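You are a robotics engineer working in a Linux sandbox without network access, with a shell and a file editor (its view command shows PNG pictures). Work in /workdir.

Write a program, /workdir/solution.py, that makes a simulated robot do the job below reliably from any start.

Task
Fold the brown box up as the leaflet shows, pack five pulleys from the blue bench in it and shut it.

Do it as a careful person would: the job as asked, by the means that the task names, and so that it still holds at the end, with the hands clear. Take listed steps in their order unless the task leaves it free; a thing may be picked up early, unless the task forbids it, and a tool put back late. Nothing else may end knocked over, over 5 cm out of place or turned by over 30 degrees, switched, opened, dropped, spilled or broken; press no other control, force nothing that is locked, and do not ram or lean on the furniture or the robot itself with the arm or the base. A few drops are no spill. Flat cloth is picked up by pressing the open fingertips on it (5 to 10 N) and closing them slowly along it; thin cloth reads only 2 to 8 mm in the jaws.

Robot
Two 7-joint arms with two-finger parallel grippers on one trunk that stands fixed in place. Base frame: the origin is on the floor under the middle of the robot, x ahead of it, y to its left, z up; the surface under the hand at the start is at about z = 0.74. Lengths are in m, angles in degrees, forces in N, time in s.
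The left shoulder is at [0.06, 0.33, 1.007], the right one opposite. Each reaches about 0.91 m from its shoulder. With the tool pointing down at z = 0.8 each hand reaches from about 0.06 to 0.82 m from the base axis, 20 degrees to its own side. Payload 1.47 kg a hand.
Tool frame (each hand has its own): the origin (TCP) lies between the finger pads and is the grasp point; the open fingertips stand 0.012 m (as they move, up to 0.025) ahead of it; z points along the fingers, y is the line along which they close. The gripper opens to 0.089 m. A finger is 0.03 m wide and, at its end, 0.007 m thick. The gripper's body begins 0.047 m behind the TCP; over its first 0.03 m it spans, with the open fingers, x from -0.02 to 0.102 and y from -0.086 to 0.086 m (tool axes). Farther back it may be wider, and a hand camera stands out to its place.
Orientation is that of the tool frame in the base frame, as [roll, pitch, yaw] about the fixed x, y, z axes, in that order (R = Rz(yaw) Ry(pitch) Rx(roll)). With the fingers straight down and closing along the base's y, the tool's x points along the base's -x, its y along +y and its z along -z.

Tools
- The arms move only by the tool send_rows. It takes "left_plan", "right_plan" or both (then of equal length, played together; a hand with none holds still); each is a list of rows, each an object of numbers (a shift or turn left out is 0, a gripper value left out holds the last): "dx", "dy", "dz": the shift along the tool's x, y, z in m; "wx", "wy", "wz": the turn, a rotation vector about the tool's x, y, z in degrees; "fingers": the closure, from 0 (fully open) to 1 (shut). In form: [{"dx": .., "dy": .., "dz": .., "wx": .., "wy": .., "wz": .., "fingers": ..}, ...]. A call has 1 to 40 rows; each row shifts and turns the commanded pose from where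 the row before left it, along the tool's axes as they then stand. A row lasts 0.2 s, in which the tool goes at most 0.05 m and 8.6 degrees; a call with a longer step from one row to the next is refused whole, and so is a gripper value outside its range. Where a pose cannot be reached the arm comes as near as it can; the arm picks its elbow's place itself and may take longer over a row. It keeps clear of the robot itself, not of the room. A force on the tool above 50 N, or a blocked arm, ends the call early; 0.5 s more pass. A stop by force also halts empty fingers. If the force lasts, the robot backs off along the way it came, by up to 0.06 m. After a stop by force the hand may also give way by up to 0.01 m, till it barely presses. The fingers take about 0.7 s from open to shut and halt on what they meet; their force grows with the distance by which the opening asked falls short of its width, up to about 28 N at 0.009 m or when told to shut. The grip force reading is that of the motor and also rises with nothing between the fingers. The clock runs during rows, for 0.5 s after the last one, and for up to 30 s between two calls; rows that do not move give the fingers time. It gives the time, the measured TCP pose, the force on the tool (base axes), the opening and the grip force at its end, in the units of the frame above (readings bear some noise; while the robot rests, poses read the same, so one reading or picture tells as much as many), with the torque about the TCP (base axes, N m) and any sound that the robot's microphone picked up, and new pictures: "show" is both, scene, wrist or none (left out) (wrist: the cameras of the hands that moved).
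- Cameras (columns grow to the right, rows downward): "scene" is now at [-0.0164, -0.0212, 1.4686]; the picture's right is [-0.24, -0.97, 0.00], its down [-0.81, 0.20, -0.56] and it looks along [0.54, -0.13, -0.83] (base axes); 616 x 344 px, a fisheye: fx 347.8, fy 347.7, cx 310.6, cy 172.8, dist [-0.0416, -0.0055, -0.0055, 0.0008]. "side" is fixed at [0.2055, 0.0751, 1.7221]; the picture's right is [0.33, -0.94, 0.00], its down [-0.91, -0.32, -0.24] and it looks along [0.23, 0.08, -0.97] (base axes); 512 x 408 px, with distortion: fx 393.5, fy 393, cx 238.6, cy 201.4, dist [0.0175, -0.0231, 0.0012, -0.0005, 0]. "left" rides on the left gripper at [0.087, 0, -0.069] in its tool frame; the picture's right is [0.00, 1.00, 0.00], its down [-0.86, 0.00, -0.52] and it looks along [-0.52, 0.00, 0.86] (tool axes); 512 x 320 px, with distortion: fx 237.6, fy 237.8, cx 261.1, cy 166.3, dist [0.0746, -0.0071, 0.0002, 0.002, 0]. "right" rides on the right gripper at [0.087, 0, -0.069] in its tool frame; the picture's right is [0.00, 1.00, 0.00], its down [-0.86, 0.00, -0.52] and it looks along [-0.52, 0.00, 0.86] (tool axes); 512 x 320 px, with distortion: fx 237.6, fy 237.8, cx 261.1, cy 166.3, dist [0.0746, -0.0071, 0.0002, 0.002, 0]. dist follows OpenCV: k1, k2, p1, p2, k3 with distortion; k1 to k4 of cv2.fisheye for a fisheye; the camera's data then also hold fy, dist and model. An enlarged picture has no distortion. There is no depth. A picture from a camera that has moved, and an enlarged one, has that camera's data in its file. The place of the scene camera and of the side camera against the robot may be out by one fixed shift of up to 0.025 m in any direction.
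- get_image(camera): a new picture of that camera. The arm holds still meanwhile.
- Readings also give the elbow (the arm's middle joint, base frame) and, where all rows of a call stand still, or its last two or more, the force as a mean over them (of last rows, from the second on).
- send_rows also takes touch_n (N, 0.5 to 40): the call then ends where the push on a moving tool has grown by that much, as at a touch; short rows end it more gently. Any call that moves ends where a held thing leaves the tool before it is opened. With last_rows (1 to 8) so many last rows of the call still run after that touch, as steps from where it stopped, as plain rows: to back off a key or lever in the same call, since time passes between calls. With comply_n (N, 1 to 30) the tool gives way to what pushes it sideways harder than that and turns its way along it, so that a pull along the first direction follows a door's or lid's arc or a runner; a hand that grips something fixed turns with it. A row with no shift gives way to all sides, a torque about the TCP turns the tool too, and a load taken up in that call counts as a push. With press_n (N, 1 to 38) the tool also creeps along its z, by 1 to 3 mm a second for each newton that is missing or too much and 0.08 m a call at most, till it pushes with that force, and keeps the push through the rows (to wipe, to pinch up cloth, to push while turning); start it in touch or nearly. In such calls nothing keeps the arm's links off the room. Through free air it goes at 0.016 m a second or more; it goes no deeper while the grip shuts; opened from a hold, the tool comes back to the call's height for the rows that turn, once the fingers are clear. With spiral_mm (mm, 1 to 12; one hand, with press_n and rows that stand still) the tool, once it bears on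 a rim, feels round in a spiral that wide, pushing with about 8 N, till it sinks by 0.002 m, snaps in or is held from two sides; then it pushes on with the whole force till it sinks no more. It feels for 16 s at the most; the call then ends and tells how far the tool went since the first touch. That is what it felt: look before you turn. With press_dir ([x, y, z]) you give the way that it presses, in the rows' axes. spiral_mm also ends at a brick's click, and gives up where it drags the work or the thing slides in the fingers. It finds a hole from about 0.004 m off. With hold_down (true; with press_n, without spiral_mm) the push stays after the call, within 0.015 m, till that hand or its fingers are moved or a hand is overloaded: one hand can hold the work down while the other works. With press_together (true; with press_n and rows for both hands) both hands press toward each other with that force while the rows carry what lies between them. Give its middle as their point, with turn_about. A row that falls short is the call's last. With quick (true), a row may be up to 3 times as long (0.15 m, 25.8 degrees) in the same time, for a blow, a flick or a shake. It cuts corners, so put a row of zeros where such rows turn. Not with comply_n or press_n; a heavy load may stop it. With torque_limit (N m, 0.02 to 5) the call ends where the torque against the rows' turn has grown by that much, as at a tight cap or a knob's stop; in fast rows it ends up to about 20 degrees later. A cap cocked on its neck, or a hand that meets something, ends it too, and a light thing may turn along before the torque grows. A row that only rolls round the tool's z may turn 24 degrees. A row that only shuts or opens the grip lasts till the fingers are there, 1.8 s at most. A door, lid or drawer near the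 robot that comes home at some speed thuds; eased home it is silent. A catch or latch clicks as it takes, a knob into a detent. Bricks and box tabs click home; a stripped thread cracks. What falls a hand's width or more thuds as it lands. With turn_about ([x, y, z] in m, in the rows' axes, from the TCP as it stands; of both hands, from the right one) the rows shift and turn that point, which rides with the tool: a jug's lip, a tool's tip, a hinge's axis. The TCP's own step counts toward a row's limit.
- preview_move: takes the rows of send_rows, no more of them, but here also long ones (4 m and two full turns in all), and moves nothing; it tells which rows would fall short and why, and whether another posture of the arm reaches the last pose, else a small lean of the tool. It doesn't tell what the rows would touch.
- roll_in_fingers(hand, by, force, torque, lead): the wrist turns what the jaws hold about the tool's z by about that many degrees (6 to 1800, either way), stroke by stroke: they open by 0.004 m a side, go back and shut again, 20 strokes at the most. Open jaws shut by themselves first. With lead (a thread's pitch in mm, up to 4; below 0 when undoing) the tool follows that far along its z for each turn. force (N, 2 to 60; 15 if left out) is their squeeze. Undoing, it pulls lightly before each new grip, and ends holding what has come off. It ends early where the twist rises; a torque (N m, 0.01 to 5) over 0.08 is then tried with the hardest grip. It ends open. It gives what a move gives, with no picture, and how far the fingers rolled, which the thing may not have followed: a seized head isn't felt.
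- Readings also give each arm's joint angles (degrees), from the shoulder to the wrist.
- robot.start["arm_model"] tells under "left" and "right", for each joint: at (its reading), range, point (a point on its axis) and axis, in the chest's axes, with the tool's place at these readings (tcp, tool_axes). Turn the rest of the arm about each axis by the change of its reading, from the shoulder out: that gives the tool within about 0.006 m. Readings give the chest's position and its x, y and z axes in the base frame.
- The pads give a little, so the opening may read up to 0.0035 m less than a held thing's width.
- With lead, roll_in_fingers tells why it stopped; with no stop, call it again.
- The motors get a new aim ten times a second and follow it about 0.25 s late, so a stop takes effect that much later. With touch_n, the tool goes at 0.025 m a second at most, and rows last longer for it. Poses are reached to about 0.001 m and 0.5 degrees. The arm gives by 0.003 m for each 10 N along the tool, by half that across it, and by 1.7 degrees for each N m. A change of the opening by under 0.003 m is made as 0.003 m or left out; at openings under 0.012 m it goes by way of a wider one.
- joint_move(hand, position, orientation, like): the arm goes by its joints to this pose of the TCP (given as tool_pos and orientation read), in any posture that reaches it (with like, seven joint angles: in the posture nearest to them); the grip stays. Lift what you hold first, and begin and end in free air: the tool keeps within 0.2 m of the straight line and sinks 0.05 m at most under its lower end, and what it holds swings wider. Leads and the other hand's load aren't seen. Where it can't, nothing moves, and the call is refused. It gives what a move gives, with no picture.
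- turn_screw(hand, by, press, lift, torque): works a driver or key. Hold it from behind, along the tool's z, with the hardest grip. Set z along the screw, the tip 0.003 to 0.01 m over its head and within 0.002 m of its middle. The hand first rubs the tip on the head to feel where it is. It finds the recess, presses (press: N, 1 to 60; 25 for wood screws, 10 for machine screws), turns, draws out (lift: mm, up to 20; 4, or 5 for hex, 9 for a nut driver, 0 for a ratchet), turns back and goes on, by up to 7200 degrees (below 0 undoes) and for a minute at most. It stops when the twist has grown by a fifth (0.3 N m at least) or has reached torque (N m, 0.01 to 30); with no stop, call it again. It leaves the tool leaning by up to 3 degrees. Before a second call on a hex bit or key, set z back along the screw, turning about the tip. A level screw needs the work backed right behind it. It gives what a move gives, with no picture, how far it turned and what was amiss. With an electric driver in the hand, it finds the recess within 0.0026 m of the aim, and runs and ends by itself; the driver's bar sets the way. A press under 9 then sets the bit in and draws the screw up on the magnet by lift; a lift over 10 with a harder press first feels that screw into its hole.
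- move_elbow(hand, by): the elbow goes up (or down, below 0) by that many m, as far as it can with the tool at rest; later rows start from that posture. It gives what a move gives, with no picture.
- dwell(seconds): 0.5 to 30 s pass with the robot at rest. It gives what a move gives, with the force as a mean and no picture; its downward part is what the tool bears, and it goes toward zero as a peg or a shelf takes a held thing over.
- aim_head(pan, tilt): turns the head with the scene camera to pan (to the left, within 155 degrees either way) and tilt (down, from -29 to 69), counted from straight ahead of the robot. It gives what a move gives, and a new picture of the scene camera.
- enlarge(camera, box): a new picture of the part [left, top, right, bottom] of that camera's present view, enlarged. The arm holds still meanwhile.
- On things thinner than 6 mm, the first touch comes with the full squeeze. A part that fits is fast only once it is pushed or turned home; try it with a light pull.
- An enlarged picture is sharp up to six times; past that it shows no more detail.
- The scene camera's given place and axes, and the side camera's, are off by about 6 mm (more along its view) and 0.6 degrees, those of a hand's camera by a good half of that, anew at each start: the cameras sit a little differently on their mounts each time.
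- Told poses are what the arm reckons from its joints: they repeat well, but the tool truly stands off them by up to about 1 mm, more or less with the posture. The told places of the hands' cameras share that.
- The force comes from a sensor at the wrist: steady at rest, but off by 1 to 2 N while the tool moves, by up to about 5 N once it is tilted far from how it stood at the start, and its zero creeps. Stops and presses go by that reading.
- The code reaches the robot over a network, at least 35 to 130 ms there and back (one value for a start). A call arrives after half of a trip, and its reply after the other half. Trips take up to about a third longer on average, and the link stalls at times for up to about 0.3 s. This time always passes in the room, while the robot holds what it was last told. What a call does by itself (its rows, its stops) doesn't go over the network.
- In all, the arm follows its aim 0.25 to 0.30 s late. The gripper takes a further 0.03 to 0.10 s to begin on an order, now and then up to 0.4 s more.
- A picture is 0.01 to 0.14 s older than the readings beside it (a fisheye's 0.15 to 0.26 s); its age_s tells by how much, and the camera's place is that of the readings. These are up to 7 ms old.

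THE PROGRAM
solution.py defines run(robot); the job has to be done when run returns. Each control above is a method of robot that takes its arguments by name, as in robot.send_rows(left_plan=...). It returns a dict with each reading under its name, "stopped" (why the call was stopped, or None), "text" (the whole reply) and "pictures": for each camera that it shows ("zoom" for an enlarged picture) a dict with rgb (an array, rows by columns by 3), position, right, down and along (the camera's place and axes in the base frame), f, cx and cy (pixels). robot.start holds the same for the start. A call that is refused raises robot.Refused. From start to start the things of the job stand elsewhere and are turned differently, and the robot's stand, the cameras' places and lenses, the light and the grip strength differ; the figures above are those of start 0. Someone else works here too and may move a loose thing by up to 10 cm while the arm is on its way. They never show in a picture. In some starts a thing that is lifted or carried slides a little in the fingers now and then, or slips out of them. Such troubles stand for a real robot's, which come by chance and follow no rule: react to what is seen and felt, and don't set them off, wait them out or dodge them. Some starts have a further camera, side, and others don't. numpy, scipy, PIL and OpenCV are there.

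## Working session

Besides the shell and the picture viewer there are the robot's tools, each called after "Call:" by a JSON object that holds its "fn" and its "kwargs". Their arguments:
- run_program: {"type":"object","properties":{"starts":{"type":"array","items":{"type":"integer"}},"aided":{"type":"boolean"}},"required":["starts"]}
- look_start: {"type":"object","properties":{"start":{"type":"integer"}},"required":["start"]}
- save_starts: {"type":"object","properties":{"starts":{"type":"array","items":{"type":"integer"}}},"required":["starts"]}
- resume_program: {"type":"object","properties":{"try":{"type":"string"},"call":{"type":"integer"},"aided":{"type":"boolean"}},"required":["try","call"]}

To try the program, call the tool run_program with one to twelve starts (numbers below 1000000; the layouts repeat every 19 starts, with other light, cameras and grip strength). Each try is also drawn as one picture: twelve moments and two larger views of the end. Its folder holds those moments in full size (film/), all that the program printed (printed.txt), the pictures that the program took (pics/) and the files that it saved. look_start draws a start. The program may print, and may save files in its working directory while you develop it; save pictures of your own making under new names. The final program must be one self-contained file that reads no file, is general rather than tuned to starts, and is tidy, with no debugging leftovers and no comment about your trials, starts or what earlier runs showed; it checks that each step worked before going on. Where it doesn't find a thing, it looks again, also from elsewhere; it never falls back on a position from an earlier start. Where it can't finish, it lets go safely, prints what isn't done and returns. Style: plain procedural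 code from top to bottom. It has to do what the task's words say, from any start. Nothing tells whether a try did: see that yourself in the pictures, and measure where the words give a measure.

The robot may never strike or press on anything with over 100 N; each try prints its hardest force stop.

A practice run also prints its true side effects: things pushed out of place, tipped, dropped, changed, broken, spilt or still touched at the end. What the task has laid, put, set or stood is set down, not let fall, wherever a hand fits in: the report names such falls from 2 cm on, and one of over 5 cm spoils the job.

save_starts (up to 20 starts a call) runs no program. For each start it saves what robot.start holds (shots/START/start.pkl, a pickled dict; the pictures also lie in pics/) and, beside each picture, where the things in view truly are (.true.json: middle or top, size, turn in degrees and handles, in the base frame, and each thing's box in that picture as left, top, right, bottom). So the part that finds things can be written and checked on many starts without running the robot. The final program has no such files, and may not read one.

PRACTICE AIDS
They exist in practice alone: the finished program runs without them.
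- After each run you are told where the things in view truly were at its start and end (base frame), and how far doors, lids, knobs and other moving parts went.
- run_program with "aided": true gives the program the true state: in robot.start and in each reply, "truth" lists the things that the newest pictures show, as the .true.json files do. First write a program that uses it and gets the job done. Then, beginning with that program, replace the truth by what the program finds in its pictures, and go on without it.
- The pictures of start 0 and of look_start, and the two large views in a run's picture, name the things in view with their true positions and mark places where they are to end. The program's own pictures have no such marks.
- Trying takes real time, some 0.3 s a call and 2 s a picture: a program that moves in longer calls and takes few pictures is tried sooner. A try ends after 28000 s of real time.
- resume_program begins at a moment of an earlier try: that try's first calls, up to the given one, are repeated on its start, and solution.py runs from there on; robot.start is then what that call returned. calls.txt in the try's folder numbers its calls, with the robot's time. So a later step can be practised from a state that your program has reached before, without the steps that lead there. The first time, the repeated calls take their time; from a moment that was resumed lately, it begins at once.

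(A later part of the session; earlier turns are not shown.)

```bash
cd /workdir; cat dev/vision.py; cat dev/dbg.py
```

```text
# ---------------------------------------------------------------- the model of the blank

def both_ways(half):
    return list(half) + [(-u, v) for u, v in reversed(half)]


def blank_panels():
    """For each panel: the panel that carries it, the way it points when flat, and its outline from the hinge on."""
    top, inner = -WALL_HINGE - WALL_HEIGHT, -WALL_HINGE - WALL_HEIGHT - WALL_TOP
    lid = WALL_HINGE + WALL_HEIGHT
    panels = {
        "base": (None, None, both_ways([(SIDE_HINGE, -WALL_HINGE), (SIDE_HINGE, WALL_HINGE)])),
        "front wall": ("base", -V, both_ways([(0.0935, -WALL_HINGE), (0.0935, top)])),
        "wall top": ("front wall", -V, both_ways([(0.0935, top), (0.0935, inner)])),
        "inner wall": ("wall top", -V, both_ways([(0.088, inner), (0.088, inner - INNER_WALL)])),
        "back wall": ("base", V, both_ways([(0.092, WALL_HINGE), (0.092, lid)])),
        "lid": ("back wall", V, both_ways([(WING_HINGE, lid), (WING_HINGE, LID_END)])),
        "flap": ("lid", V, both_ways([(0.082, LID_END), (0.070, LID_END + FLAP_LENGTH)])),
    }
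    rim, wing = SIDE_HINGE + SIDE_WIDTH, WING_HINGE + WING_WIDTH
    outlines = {
        "side": [(SIDE_HINGE, FRONT_EAR_HINGE), (rim, FRONT_EAR_HINGE), (rim, BACK_EAR_HINGE), (SIDE_HINGE, BACK_EAR_HINGE)],
        "front ear": [(0.095, FRONT_EAR_HINGE), (0.095, -0.1528), (0.128, -0.1528), (0.138, -0.1428), (0.138, FRONT_EAR_HINGE)],
        "back ear": [(0.095, BACK_EAR_HINGE), (0.095, 0.1485), (0.128, 0.1485), (0.138, 0.1385), (0.138, BACK_EAR_HINGE)],
        "wing": [(WING_HINGE, 0.153), (0.102, 0.156), (0.115, 0.166), (0.124, 0.180), (wing, 0.197), (wing, 0.305), (WING_HINGE, 0.321)],
    }
    for side, name in SIDES.items():
        for part, carrier, flat in (("side", "base", side * U), ("front ear", name + " side", -V),
                                    ("back ear", name + " side", V), ("wing", "lid", side * U)):
            panels[f"{name} {part}"] = (carrier, flat, [(side * u, v) for u, v in outlines[part]])
    return {name: (carrier, flat, np.c_[outline, np.full(len(outline), CARD / 2)]) for name, (carrier, flat, outline) in panels.items()}


SIDES = {-1: "near", 1: "far"}
PANELS = blank_panels()


def folded_panels(place, folds):
    """The corners of each panel's two faces in the base frame, with the box at a place and folded by the given angles."""
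    frames, faces = {}, []
    for name, (carrier, flat, outline) in PANELS.items():
        if carrier is None:
            frames[name] = (turn(Z, place[2]), np.array([place[0], place[1], BENCH_Z]))
        else:
            rotation, shift = frames[carrier]
            fold = turn(np.cross(flat, Z), folds.get(name, 0))
            frames[name] = (rotation @ fold, shift + rotation @ (outline[0] - fold @ outline[0]))
        rotation, shift = frames[name]
        faces.append(np.array([outline - CARD / 2 * Z, outline + CARD / 2 * Z]) @ rotation.T + shift)
    return faces


def edge_samples():
    """Points along all edges, each as two corners (counted over all panels) and its share of the way between them."""
    samples, first = [], 0
    for _, _, outline in PANELS.values():
        for a in range(len(outline)):
            b = (a + 1) % len(outline)
            count = round(np.linalg.norm(outline[b] - outline[a]) / 0.007)
            samples += [(first + a, first + b, (k + 0.5) / count) for k in range(count)]
        first += len(outline)
    a, b, share = zip(*samples)
    return np.array(a), np.array(b), np.array(share)[:, None]


EDGE_FROM, EDGE_TO, EDGE_SHARE = edge_samples()


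def edge_points(faces, slide=0.0):
    corners = np.concatenate(faces, axis=1)
    return corners[:, EDGE_FROM] + (EDGE_SHARE + slide) * (corners[:, EDGE_TO] - corners[:, EDGE_FROM])


# ---------------------------------------------------------------- seeing

BLUE, BROWN = 0.09, 0.27


def view_of(camera, picture):
    """A picture with its warmth: red against blue, counted from the blue of the bench."""
    rgb = cv2.GaussianBlur(picture["rgb"].astype(np.float32), (0, 0), 0.8)
    warmth = (rgb[..., 0] - rgb[..., 2]) / (rgb[..., 0] + rgb[..., 2] + 10)
    bench = np.median(warmth[warmth < np.percentile(warmth, 8) + 0.05])
    return SimpleNamespace(camera=camera, warmth=warmth - bench, light=rgb.mean(axis=2), **picture)


def snapshot(camera):
    return view_of(camera, S.robot.get_image(camera=camera)["pictures"][camera])


def project(view, points, mount=None):
    """The pixels at which points show. A mount is a camera's shift and turn from where it is told to be."""
    mount = S.mounts[view.camera] if mount is None else mount
    local = ((points - view.position) @ np.array([view.right, view.down, view.along]).T - mount[:3]) @ turn(mount[3:], 1)
    flat = local[..., :2] / np.maximum(local[..., 2:], 1e-3)
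    radius = np.linalg.norm(flat, axis=-1, keepdims=True) + 1e-9
    k = view.dist
    if view.model == "fisheye":
        angle = np.arctan(radius)
        flat = flat * angle / radius * np.polyval([*k[3::-1], 1], angle ** 2)
    else:
        flat = flat * np.minimum(1, 2.5 / radius)
        square = np.minimum(radius, 2.5) ** 2
        flat = flat * (np.polyval([k[4], k[1], k[0], 1], square) + 2 * flat @ [[k[3]], [k[2]]]) + square * [k[3], k[2]]
    return flat * [view.f, view.fy] + [view.cx, view.cy]


def sample(image, pixels, outside=np.nan):
    pixels = pixels.astype(np.float32)
    return cv2.remap(image, pixels[..., 0], pixels[..., 1], cv2.INTER_LINEAR, borderValue=outside)


def bench_grid(xs, ys, height):
    return np.stack(np.broadcast_arrays(xs[:, None], ys, BENCH_Z + height), axis=-1)


def silhouette(view, faces):
    mask = np.zeros(view.warmth.shape, np.uint8)
    for corners in faces:
        cv2.fillConvexPoly(mask, cv2.convexHull(np.round(16 * project(view, corners.reshape(-1, 3))).astype(np.int32)), 1, shift=4)
    return mask.astype(np.float32)


def match_outline(view, faces, reach):
    """Pairs points of the model's outline with the nearest change from card to bench, up to a reach away."""
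    points = edge_points(faces)
    pixels = project(view, points)
    along = project(view, edge_points(faces, 0.01))[0] - pixels[0]
    normal = along[:, ::-1] * [1, -1] / (np.linalg.norm(along, axis=1, keepdims=True) + 1e-9)
    index, normal = np.tile(np.arange(len(normal)), 2), np.r_[normal, -normal]
    face = np.argmax(np.sum(pixels[:, index] * normal, axis=2), axis=0)
    pixels = pixels[face, index]
    steps = np.arange(-40, 40.1, 0.5)
    rays = pixels[:, None] + steps[:, None] * normal[:, None]
    covered = sample(silhouette(view, faces), rays[:, np.isin(steps, (2, 4))], 1).max(axis=1) > 0.2
    warmth = sample(view.warmth, rays)
    inside, outside, here, ahead = warmth[:, :-11], warmth[:, 11:], warmth[:, 5:-6], warmth[:, 6:-5]
    middle = (inside + outside) / 2
    crossing = (inside > BROWN) & (outside < BLUE) & (here >= middle) & (ahead < middle)
    offsets = np.where(crossing, steps[5:-6] + 0.5 * (here - middle) / np.maximum(here - ahead, 1e-6), np.inf)
    offset = offsets[np.arange(len(offsets)), np.argmin(np.abs(offsets), axis=1)]
    scale = np.linalg.norm(points[face, index] - view.position, axis=1) / view.f
    good = ~covered & (np.abs(offset) * scale < reach)
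    return face[good], index[good], normal[good], (np.sum(pixels * normal, axis=1) + offset)[good]


def fit_box(views, place, folds, loose=None, calibrate=(), reach=0.025):
    """Fits the model's outline to pictures: its place, the loose folds (each with its spread) and the named cameras' mounts."""
    loose = loose or {}
    guess = np.r_[place, [folds.get(name, 0) for name in loose], np.zeros(6 * len(calibrate))]
    spread = np.r_[0.03, 0.03, 6, list(loose.values()), np.tile([0.002] * 3 + [0.2] * 3, len(calibrate))]

    def unpack(change):
        values = guess + change * spread
        mounts = dict(zip(calibrate, values[3 + len(loose):].reshape(-1, 6)))
        return values[:3], {**folds, **dict(zip(loose, values[3:]))}, {**S.mounts, **mounts}

    def errors(change, matches):
        place, folds, mounts = unpack(change)
        points = edge_points(folded_panels(place, folds))
        return np.concatenate([change] + [np.sum(project(view, points[face, index], mounts[view.camera]) * normal, axis=1) - seen
                                          for view, (face, index, normal, seen) in zip(views, matches)])

    change = np.zeros(len(guess))
    for span in np.geomspace(reach, 0.003, 5):
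        matches = [match_outline(view, folded_panels(*unpack(change)[:2]), span) for view in views]
        change = least_squares(errors, change, args=(matches,), loss="soft_l1", max_nfev=12).x
        S.mounts = unpack(change)[2]
    misses = np.abs(errors(change, matches)[len(change):])
    return (*unpack(change)[:2], int(np.sum(misses < 1.5)))


def search_blank(view):
    """The place of the flat blank, to a centimetre or two, and how well it fits there (0 to 1)."""
    cell = 0.005
    xs, ys = np.arange(-0.2, 1.3, cell), np.arange(-0.9, 1.2, cell)
    warmth = sample(view.warmth, project(view, bench_grid(xs, ys, CARD)))
    brown, blue = np.float32(warmth > BROWN), np.float32(warmth < BLUE)
    best = (None, 0)
    for yaw in range(-75, 76, 3):
        shape = np.zeros((171, 171), np.uint8)
        for corners in folded_panels((0, 0, yaw), {}):
            cv2.fillConvexPoly(shape, np.round(corners[0][:, 1::-1] / cell + 85).astype(np.int32), 1)
        rim = cv2.dilate(shape, np.ones((9, 9))) - shape
        score = cv2.filter2D(brown, -1, np.float32(shape / shape.sum())) * cv2.filter2D(blue, -1, np.float32(rim / rim.sum()))
        row, column = np.unravel_index(np.argmax(score), score.shape)
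        if score[row, column] > best[1]:
            best = (np.array([xs[row], ys[column], yaw]), score[row, column])
    return best

# ---- development only
import pickle, time
np.set_printoptions(precision=4,suppress=True,linewidth=200)
S.truth={};S.sounds=[];S.pul=[]
_note=note
def note(r):
    for t in r.get('truth',[]) or []:
        S.truth[t['name'].replace('brown box ','')]=t
    S.sounds+=[l for l in r.get('text','').split('\n') if 'click' in l or 'sound' in l or 'thud' in l or 'crack' in l]
    return _note(r)
_begin=begin
def begin(robot):
    if 'arm_model' not in robot.start: robot.start['arm_model']=pickle.load(open('/workdir/shots/0/start.pkl','rb'))['arm_model']
    _begin(robot);note(robot.start)
    if S.now['time_s']>0:
        for h in HANDS: resync(h)
def sb(tag='',**parts):
    print(tag,'t',S.now['time_s'],*[f"{h[0]} {np.round(where(h,parts.get(h,TIP))*1000,1)} F{np.round(force(h),1)}" for h in HANDS],S.sounds);S.sounds=[]
def look(tag='',cam='side'):
    new=set()
    for c in cam.split(','):
        r=note(S.robot.get_image(camera=c))
        new|={t['name'].replace('brown box ','') for t in r['truth']}
    b=S.truth['brown box']
    print(tag,' '.join(f"{''.join(w[0] for w in k.split())+('' if k!='lid' else 'id')}={t['now']:.0f}" for k,t in sorted(S.truth.items()) if 'now' in t and k in new and abs(t['now'])>3.5),b['centre'],b['yaw'])
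def true_box():
    t=S.truth['brown box'];yaw=t['yaw']
    a=[math.degrees(math.atan2(x['axis'][1],x['axis'][0])) for k,x in S.truth.items() if k in('front wall','back wall') and 'axis' in x]
    if a: yaw=np.mean([(y+90)%180-90 for y in a])
    if abs(yaw-t['yaw'])>1: yaw=t['yaw']
    set_box(t['centre'][0],t['centre'][1],yaw)
def true_pulleys():
    P=[]
    for c in ('scene','side'):
        for t in note(S.robot.get_image(camera=c))['truth']:
            if t['name']=='pulley' and all(np.hypot(*(np.array(t['centre'][:2])-p))>0.01 for p in P): P.append(np.array(t['centre'][:2]))
    return P
EDGES={0:.27,4:.215,12:.215,16:.215,17:.365}
def layout():
    C={0:(.485,.201),4:(.424,.209),12:(.373,.191),16:(.386,.248),17:(.577,.324)}
    c=S.truth['brown box']['centre']
    return min(C,key=lambda k:np.hypot(C[k][0]-c[0],C[k][1]-c[1]))
def joints(): print([S.now[h+'_joint angles'] for h in HANDS])
```

```bash
cd /workdir; ls runs; for r in 034 035 036 037; do echo "== $r"; d=$(ls -d runs/${r}_*); sed -n '/^def run/,$p' $d/solution.py; done; cat tmp/v0.py; cat p.sh q.sh; cat dev/m2.py dev/m3.py
```

```text
002_start0
003_start0
004_start0
005_start0
006_start0
007_start0
008_start0
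009_start0
010_start0
011_start0
012_start0
013_start0
014_start0
015_start0
016_start0
017_start0
018_start0
019_start0
020_start0
021_start0
022_start0
023_start4
024_start0
025_start0
026_start0
027_start0
028_start0
029_start0
030_start0
031_start0
032_start0
033_start0
034_start0
035_start0
036_start0
037_start0
038_start0
039_start0
040_start0
041_start0
042_start0
043_start0
044_start0
045_start0
046_start0
047_start0
== 034
def run(robot):
    begin(robot); look('',"side,scene");true_box()
    roll_front_wall()
== 035
def run(robot):
    begin(robot); look('',"side,scene");true_box()
    outside, inside = grip_axes(180, 0, -40), grip_axes(180, 0, 40)
    knee=np.array([-0.025,-WALL_HINGE+WALL_TOP,CARD/2+WALL_HEIGHT])
    back = np.array([knee[0], -WALL_HINGE - CARD / 2, 0.025])
    sb()
    for k in range(1,9):
        l=touching(np.array([knee[0],-0.080-0.0035*k,0.013+0.0012*k]),V,inside)
        r=touching(back-0.0012*k*Z,-V,outside,0.003+0.0022*k)
        move_hands({"left":[l],"right":[r]},step=0.002)
        sb(k);look(k)
        if force("left")[1]>34:break
    hold(3);look('held')
    move_hands({"left":[moved("left",[0,0.045,0])],"right":[moved("right",[0,-0.04,0])]},step=0.005)
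    sb('off');look('off')
    move("right", [moved("right", [0, -0.03, 0.08])], step=0.02)
    lift_hand("left");look('free','side,scene')
== 036
def run(robot):
    begin(robot); look('',"side,scene");true_box()
    sb()
    for k in range(1,9):
        move_hands({"left":[moved("left",[0,0.0,-0.0018])],"right":[moved("right",[0,0,0.0008])]},step=0.001)
        sb(k);look(k)
    look('held','left,right')
    move_hands({"left":[moved("left",[0,0.045,0.012])],"right":[moved("right",[0,-0.04,0])]},step=0.005)
    sb('off');look('off','left,side')
    move("right", [moved("right", [0, -0.03, 0.08])], step=0.02)
    lift_hand("left");look('free','side,scene')
== 037
def run(robot):
    begin(robot); look('',"side,scene");true_box()
    seat_tabs()
    raise_back_wall()
    fold_wings()
import pickle,json,glob,sys,time
exec(open('dev/core.py').read()+open('dev/vision.py').read())
np.set_printoptions(precision=4,suppress=True,linewidth=200)
def truth(n):
    return [t for f in glob.glob(f'shots/{n}/**/*.true.json',recursive=True) for t in (lambda j: j if isinstance(j,list) else j.get('things',j))(json.load(open(f)))]
def reset(): S.mounts={c:np.zeros(6) for c in ('left','right','scene','side')}
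def views(n):
    reset(); return {c:view_of(c,p) for c,p in pickle.load(open(f'shots/{n}/start.pkl','rb'))['pictures'].items()}
# p.sh N : compact print of run N
sed 's/l \[[^]]*\] F\[[^]]*\] r/r/; s/lbe=.. //; s/rbe=.. //' runs/$1_*/printed.txt
sed 's/fw=.. iw=.. //; s/l[bf]e=.. //g; s/r[bf]e=.. //g; s/[lr]s=.. //g; s/wt=.. //' runs/$1_*/printed.txt | grep -v '^gap\|^True\|^False'

def run(robot):
    begin(robot); look('',"side,scene");true_box()
    S.aim={h:pose(h) for h in HANDS}
    pack()
    lift_lid()
    shut_lid()

def run(robot):
    begin(robot); look('',"side,scene");true_box()
    for k in range(5):
        move("left", [moved("left", [0, 0, -0.003])], step=0.003)
        sb(k);look(k,'side')
    print(S.now['text'][-600:])
    for k,t in S.truth.items(): print(k,{a:b for a,b in t.items() if a!='name'})
    hold(6)
    move("left", [moved("left", [0, 0, 0.035])], step=0.004)
    sb('off');look('off','side,scene')
    lift_hand("left", 0.1)
    hold(3)
    look('end','side,scene')
```

```bash
cd /workdir; for r in 034 035 036 037; do echo "== $r"; d=$(ls -d runs/${r}_*); cut -c1-200 $d/printed.txt | head -60; done
```

```text
== 034
 fw=16 lbe=86 lfe=76 rbe=86 rfe=79 rs=85 [0.403, 0.18, 0.741] 1.0
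up t 230.5 l [25.7 44.4  3.3] F[ 0.7 -2.2 31.2] r [  25.8 -105.3   88.9] F[-0.2 -1.8  0.2] []
up fw=82 iw=6 lbe=86 lfe=88 rbe=86 rfe=88 rs=81 wt=6 [0.403, 0.18, 0.741] 1.0
level t 235.1 l [25.6 44.5  3.3] F[ 0.7 -2.  31.1] r [ 26.5 -64.2  58.9] F[-0.4  1.2  6.9] []
level fw=86 iw=21 lbe=86 lfe=92 rbe=86 rfe=92 rs=84 wt=67 [0.403, 0.18, 0.741] 1.0
over t 238.3 l [-24.5 -55.3  64.6] F[-0.1  0.  -0.1] r [ 26.3 -65.3  57.3] F[-1.5 -0.3  5.1] []
over fw=85 iw=18 lbe=86 lfe=91 ls=86 rbe=86 rfe=91 rs=86 wt=74 [0.403, 0.18, 0.741] 1.0
taken t 240.7 l [-25.3 -56.1  38.6] F[-0.4  1.3  2.8] r [ 26.6 -67.   54.6] F[-0.1 -0.1  0.8] []
taken fw=86 iw=20 lbe=86 lfe=89 ls=90 rbe=86 rfe=89 rs=90 wt=93 [0.403, 0.178, 0.741] 1.0
backed t 244.9 l [-25.  -55.2  37.9] F[0.2 2.7 1.9] r [ -23.1 -104.9   23. ] F[-0.3 -3.8  0.3] []
backed fw=87 iw=22 lbe=86 lfe=89 ls=90 rbe=86 rfe=89 rs=90 wt=93 [0.403, 0.18, 0.741] 1.0
215 t 246.4 l [-24.8 -59.7  28.6] F[-0.7  3.2  2.4] r [ -22.9 -104.7   23. ] F[-0.1 -3.2  0.2] []
215 fw=87 iw=37 lbe=86 lfe=89 ls=90 rbe=86 rfe=89 rs=90 wt=91 [0.403, 0.18, 0.741] 1.0
230 t 247.9 l [-24.7 -64.8  22.3] F[-0.4  4.5  1.5] r [ -22.5 -105.    23. ] F[ 0.  -4.1  0.4] []
230 fw=88 iw=42 lbe=86 lfe=90 ls=90 rbe=86 rfe=90 rs=90 wt=97 [0.403, 0.179, 0.741] 1.0
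245 t 249.4 l [-24.7 -71.   17.2] F[0.1 5.1 0. ] r [ -22.7 -105.4   23. ] F[-0.3 -4.7  0.9] []
245 fw=88 iw=53 lbe=86 lfe=90 ls=90 rbe=86 rfe=90 rs=90 wt=97 [0.403, 0.179, 0.741] 1.0
260 t 250.9 l [-24.7 -76.5  14.9] F[-0.2  7.6  1.7] r [ -22.5 -106.1   23.1] F[-0.4 -6.7  1.5] []
260 fw=89 iw=62 lbe=86 lfe=90 ls=90 rbe=86 rfe=90 rs=90 wt=97 [0.403, 0.178, 0.741] 2.0
275 t 252.4 l [-23.5 -80.3  14.8] F[-1.  15.1  5.8] r [ -21.  -109.1   23.1] F[ -0.1 -12.3   2.3] []
275 fw=89 iw=62 lbe=86 lfe=90 ls=90 rbe=86 rfe=90 rs=90 wt=97 [0.404, 0.175, 0.741] 2.0
0.008 t 253.5 l [-23.4 -81.4  14.9] F[-0.4 17.4  5.5] r [ -21.1 -110.2   23.1] F[ -0.5 -14.6   3.2] []
0.008 fw=89 iw=63 lbe=86 lfe=90 ls=90 rbe=86 rfe=90 rs=90 wt=96 [0.404, 0.174, 0.741] 2.0
0.013 t 254.8 l [-22.5 -84.1  15. ] F[-1.5 21.9  7. ] r [ -20.4 -112.    22.6] F[ -0.5 -18.5   4.2] []
0.013 fw=89 iw=64 lbe=86 lfe=90 ls=90 rbe=86 rfe=90 rs=90 wt=96 [0.405, 0.172, 0.741] 2.0
0.018 t 256.1 l [-22.3 -87.1  15.4] F[-1.4 23.6  7.6] r [ -20.  -113.5   22.6] F[ -0.7 -20.4   4.8] []
0.018 fw=89 iw=78 lbe=86 lfe=90 ls=90 rbe=86 rfe=90 rs=89 wt=86 [0.405, 0.171, 0.741] 2.0
off t 258.6 l [-25.5 -63.5  14.6] F[-0.2  0.7  1.2] r [ -23.9 -102.6   24.1] F[ 0.2 -1.1  0.4] []
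off fw=88 iw=63 lbe=86 lfe=90 ls=90 rbe=86 rfe=89 rs=89 wt=85 [0.403, 0.182, 0.741] 1.0
free fw=50 iw=41 lbe=85 lfe=86 ls=89 rbe=86 rfe=83 rs=85 wt=57 [0.403, 0.17, 0.741] 2.0
== 035
 fw=89 iw=62 lbe=86 lfe=90 ls=90 rbe=86 rfe=90 rs=90 wt=97 [0.403, 0.178, 0.741] 2.0
 t 250.9 l [-25.2 -74.2  15.1] F[-0.2  7.6  1.7] r [ -23.4 -103.9   23. ] F[-0.5 -6.7  1.5] []
1 t 252.4 l [-25.1 -74.3  15. ] F[-0.9 11.5  2.4] r [ -23.2 -103.4   23.1] F[  0.4 -12.5   0.4] []
1 fw=89 iw=62 lbe=86 lfe=90 ls=90 rbe=86 rfe=90 rs=90 wt=97 [0.403, 0.178, 0.741] 2.0
2 t 253.6 l [-24.6 -74.4  15. ] F[-0.5 18.5  1. ] r [ -23.1 -103.    23.3] F[ -0.  -17.6   3.9] []
2 fw=90 iw=65 lbe=86 lfe=90 ls=90 rbe=86 rfe=90 rs=90 wt=94 [0.404, 0.178, 0.741] 2.0
3 t 254.9 l [-24.2 -77.8  16.1] F[-1.  19.6  2.7] r [ -22.4 -101.3   23.1] F[ -1.9 -21.6   7.2] []
3 fw=90 iw=91 lbe=86 lfe=90 ls=90 rbe=86 rfe=90 rs=89 wt=76 [0.404, 0.179, 0.741] 2.0
4 t 256.1 l [-25.1 -80.3  16.8] F[-0.3 20.1 -1. ] r [-22.7 -99.   22.2] F[ -1.2 -19.8   7.4] []
4 fw=90 iw=109 lbe=85 lfe=90 ls=90 rbe=86 rfe=90 rs=88 wt=71 [0.403, 0.182, 0.741] 2.0
5 t 257.3 l [-24.8 -80.   16.7] F[-0.3 26.9 -3.2] r [-22.4 -98.6  22.2] F[ -2.7 -27.2  11.4] []
5 fw=90 iw=109 lbe=85 lfe=90 ls=90 rbe=86 rfe=90 rs=88 wt=71 [0.403, 0.182, 0.741] 2.0
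6 t 258.4 l [-24.5 -79.9  16.7] F[ 0.1 31.2 -5.3] r [-21.8 -98.7  22.1] F[ -4.  -31.5  16.4] []
6 fw=90 iw=109 lbe=85 lfe=90 ls=90 rbe=86 rfe=90 rs=88 wt=71 [0.403, 0.182, 0.741] 2.0
7 t 259.6 l [-24.3 -79.8  16.8] F[ 1.  36.4 -7.8] r [-21.6 -98.5  22. ] F[ -6.2 -39.   21.5] []
7 fw=90 iw=110 lbe=85 lfe=90 ls=90 rbe=86 rfe=90 rs=88 wt=71 [0.404, 0.182, 0.741] 2.0
held fw=90 iw=111 lbe=85 lfe=90 ls=90 rbe=86 rfe=90 rs=88 wt=69 [0.404, 0.182, 0.741] 2.0
off t 265.9 l [-25.4 -57.5  21.5] F[-0.1 -0.4  0.2] r [ -26.4 -122.6   19. ] F[0.  0.  0.6] []
off fw=85 iw=71 lbe=85 lfe=89 ls=90 rbe=86 rfe=89 rs=88 wt=63 [0.401, 0.175, 0.741] 3.0
free fw=52 iw=63 lbe=85 lfe=86 ls=89 rbe=86 rfe=85 rs=87 wt=54 [0.4, 0.174, 0.741] 3.0
== 036
 fw=90 iw=109 lbe=85 ls=90 rbe=86 rs=88 wt=71 [0.403, 0.182, 0.741] 2.0
 t 256.1 l [-26.  -83.8  16.9] F[-0.1 20.1 -1. ] r [ -23.8 -102.6   22.1] F[ -1.4 -19.8   7.4] []
1 t 257.4 l [-26.  -83.9  16.7] F[-0.6 20.5  2.7] r [ -23.8 -102.5   22.2] F[ -0.4 -19.3   4.8] []
1 fw=90 iw=107 lbe=85 ls=90 rbe=86 rs=88 wt=73 [0.403, 0.182, 0.741] 2.0
2 t 258.6 l [-26.  -83.8  15.8] F[-1.8 21.4  5.9] r [ -23.8 -102.5   22.2] F[ -0.5 -19.3   4.4] []
2 fw=90 iw=102 lbe=85 ls=90 rbe=86 rs=89 wt=78 [0.403, 0.182, 0.741] 2.0
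3 t 259.7 l [-26.  -83.8  15.3] F[-3.4 22.1 11.9] r [ -23.8 -102.4   22.1] F[ -0.5 -19.7   2.7] ['heard: click, click']
3 fw=90 iw=100 lbe=85 ls=90 rbe=86 rs=89 wt=80 [0.403, 0.182, 0.741] 2.0
4 t 260.9 l [-25.8 -83.9  14.1] F[-3.2 21.4 11.2] r [ -23.7 -102.5   22.2] F[ -0.2 -19.3   0.3] []
4 fw=90 iw=100 lbe=85 ls=90 rbe=86 rs=89 wt=80 [0.403, 0.182, 0.741] 2.0
5 t 262.1 l [-25.  -84.4  12.5] F[-2.9 21.3 11.6] r [ -23.4 -102.9   22.2] F[  0.5 -18.9  -1.8] []
5 fw=90 iw=100 lbe=85 ls=90 rbe=86 rs=89 wt=80 [0.403, 0.182, 0.741] 2.0
6 t 263.2 l [-24.4 -84.7   9.9] F[-2.1 20.2 11. ] r [ -23.4 -103.3   22.2] F[  1.7 -18.5  -4.3] []
6 fw=90 iw=100 lbe=85 ls=90 rbe=86 rs=89 wt=80 [0.403, 0.181, 0.741] 2.0
7 t 264.4 l [-24.  -84.8   8.4] F[-1.5 20.  11.2] r [ -23.4 -103.3   22.2] F[  1.8 -18.3  -4.4] []
7 fw=90 iw=100 lbe=85 ls=90 rbe=86 rs=89 wt=80 [0.403, 0.181, 0.741] 2.0
8 t 265.6 l [-24.2 -85.1   6.9] F[-1.  19.7 11.2] r [ -23.8 -103.4   22.4] F[  1.1 -19.1  -6. ] []
8 fw=90 iw=100 lbe=85 ls=90 rbe=86 rs=89 wt=80 [0.403, 0.181, 0.741] 2.0
held fw=90 iw=100 lbe=85 ls=90 rbe=86 rs=89 wt=80 [0.403, 0.181, 0.741] 2.0
off t 268.6 l [-26.1 -50.5  15.2] F[-0.5 -0.4 -0.4] r [ -26.8 -132.3   28.8] F[-0.2 -0.1  0.6] []
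off fw=90 iw=99 lbe=85 ls=90 rbe=86 rs=89 wt=80 [0.402, 0.182, 0.741] 1.0
free fw=90 iw=99 lbe=85 ls=90 rbe=86 rs=89 wt=80 [0.402, 0.182, 0.741] 1.0
== 037
 fw=90 iw=99 lbe=85 ls=90 rbe=86 rs=89 wt=80 [0.402, 0.182, 0.741] 1.0
seat t 279.0 l [-24.7 -49.6  95.4] F[-0.6  0.1 -0.3] r [  1.4 -88.5  49.8] F[ 0.6  0.4 32.6] []
seat fw=90 iw=84 lbe=85 ls=90 rbe=86 rs=90 wt=95 [0.403, 0.184, 0.741] 1.0
pinch 0.0185
pinch t 292.1 l [ -0.5 133.5   4.2] F[-0.2 -2.6 36.7] r [ -1.2 -89.4  26.2] F[1.3 8.3 0.4] []
tilt t 298.9 l [ -0.4 133.9   5.1] F[ 0.1 -1.4 36.2] r [ -1.8 -24.5 152.8] F[-1.6 -1.4 -4.7] []
tilt bw=33 fw=89 iw=84 lbe=85 ls=90 lid=9 rbe=86 rs=90 wt=95 [0.401, 0.207, 0.813] 1.0
scored fw=89 iw=84 lbe=85 ls=90 rbe=86 wt=95 [0.404, 0.182, 0.742] 1.0
up t 329.3 l [  1.2  79.3 258.8] F[-0.1 -0.1 -0.4] r [  1.7 -11.1   3.4] F[ 0.7  2.3 24.7] []
up fw=89 iw=84 lbe=85 ls=90 rbe=86 rs=90 wt=95 [0.405, 0.183, 0.741] 1.0
back fw=89 iw=84 lbe=85 ls=90 rbe=86 rs=90 wt=95 [0.405, 0.183, 0.741] 1.0
around fw=89 iw=84 lbe=85 ls=90 rbe=86 rfe=90 rs=90 wt=95 [0.405, 0.183, 0.741] 1.0
held t 339.9 l [ -0.4 307.6   2. ] F[-0.2 -0.3 -0.3] r [ 1.7 21.7 79. ] F[ 0.6 19.2 16.1] []
0.0
held fw=89 iw=84 lbe=85 ls=90 rbe=86 rfe=90 rs=90 wt=95 [0.405, 0.183, 0.741] 1.0
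edge t 347.1 l [ -0.1 307.5   1.9] F[-0.  -0.4  0.1] r [-119.7  265.3   -9.3] F[0.3 0.1 0.4] []
peak t 357.3 l [ -0.  307.6   1.8] F[-0.3 -0.3 -0.1] r [-58.  265.3   9.6] F[-0.1  0.5  0.5] []
peak lbe=85 ls=90 rbe=86 rs=90 [0.405, 0.18, 0.742] 1.0
wing lbe=85 ls=90 rbe=86 rs=90 [0.405, 0.18, 0.742] 1.0
Traceback (most recent call last):
  File "solution.py", line 570, in run
    fold_wings()
    ~~~~~~~~~~^^
  File "solution.py", line 518, in fold_wings
    fold_panel("right", np.array([side * WING_HINGE, 0.265, 0]), -side * U, WING_WIDTH, grip_axes(270), 0, 168)
    ~~~~~~~~~~^^^^^^^^^^^^^^^^^^^^^^^^^^^^^^^^^^^^^^^^^^^^^^^^^^^^^^^^^^^^^^^^^^^^^^^^^^^^^^^^^^^^^^^^^^^^^^^^^
  File "solution.py", line 350, in fold_panel
    approach(hand, first)
    ~~~~~~~~^^^^^^^^^^^^^
  File "solution.py", line 173, in approach
    move(hand, [(waypoint[0] + height * S.axes[:, 2], *waypoint[1:])])
    ~~~~^^^^^^^^^^^^^^^^^^^^^^^^^^^^^^^^^^^^^^^^^^^^^^^^^^^^^^^^^^^^^^
  File "solution.py", line 162, in move
    return move_hands({hand: waypoints}, **options)
  File "solution.py", line 154, in move_hands
    raise Failed(short[0] if short else reply["stopped"])
<run_path>.Failed: right hand out of reach, approached as far as the arm can: row 4 (row 4: the arm is stretched; short by 0.008 m and 1.0 degrees)
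```

View /workdir/start0/pics/000_scene.png

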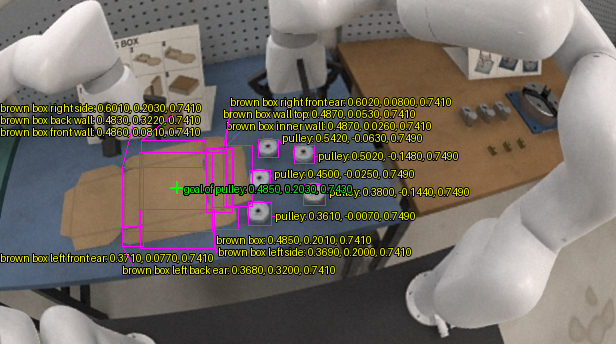

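```bash
cd /workdir; ls shots/3 shots/3/pics; cat tmp/mont.py; python tmp/mont.py tmp/a.png 4 0.75 $(for n in 1 2 3 5 6 7 8 9 10 11 13 18; do ls shots/$n/pics/*right.png; done); nproc; free -g
```

```text
shots/3:
pics
start.pkl

shots/3/pics:
000_left.json
000_left.png
000_left.true.json
000_right.json
000_right.png
000_right.true.json
000_scene.json
000_scene.png
000_scene.true.json
000_side.json
000_side.png
000_side.true.json
import sys
from PIL import Image, ImageDraw
def mont(files,out,cols=3,scale=1.0):
    ims=[Image.open(f).convert('RGB') for f in files]
    w=max(i.width for i in ims);h=max(i.height for i in ims)
    w=int(w*scale);h=int(h*scale)
    rows=(len(ims)+cols-1)//cols
    M=Image.new('RGB',(w*cols,h*rows))
    for k,(i,f) in enumerate(zip(ims,files)):
        i=i.resize((int(i.width*scale),int(i.height*scale)),Image.LANCZOS)
        ImageDraw.Draw(i).text((2,2),'/'.join(f.split('/')[-3:]),fill=(255,255,0))
        M.paste(i,((k%cols)*w,(k//cols)*h))
    M.save(out)
if __name__=='__main__':
    mont(sys.argv[4:],sys.argv[1],int(sys.argv[2]),float(sys.argv[3]))
2
               total        used        free      shared  buff/cache   available
Mem:               3           0           3           0           0           3
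Swap:              0           0           0
```

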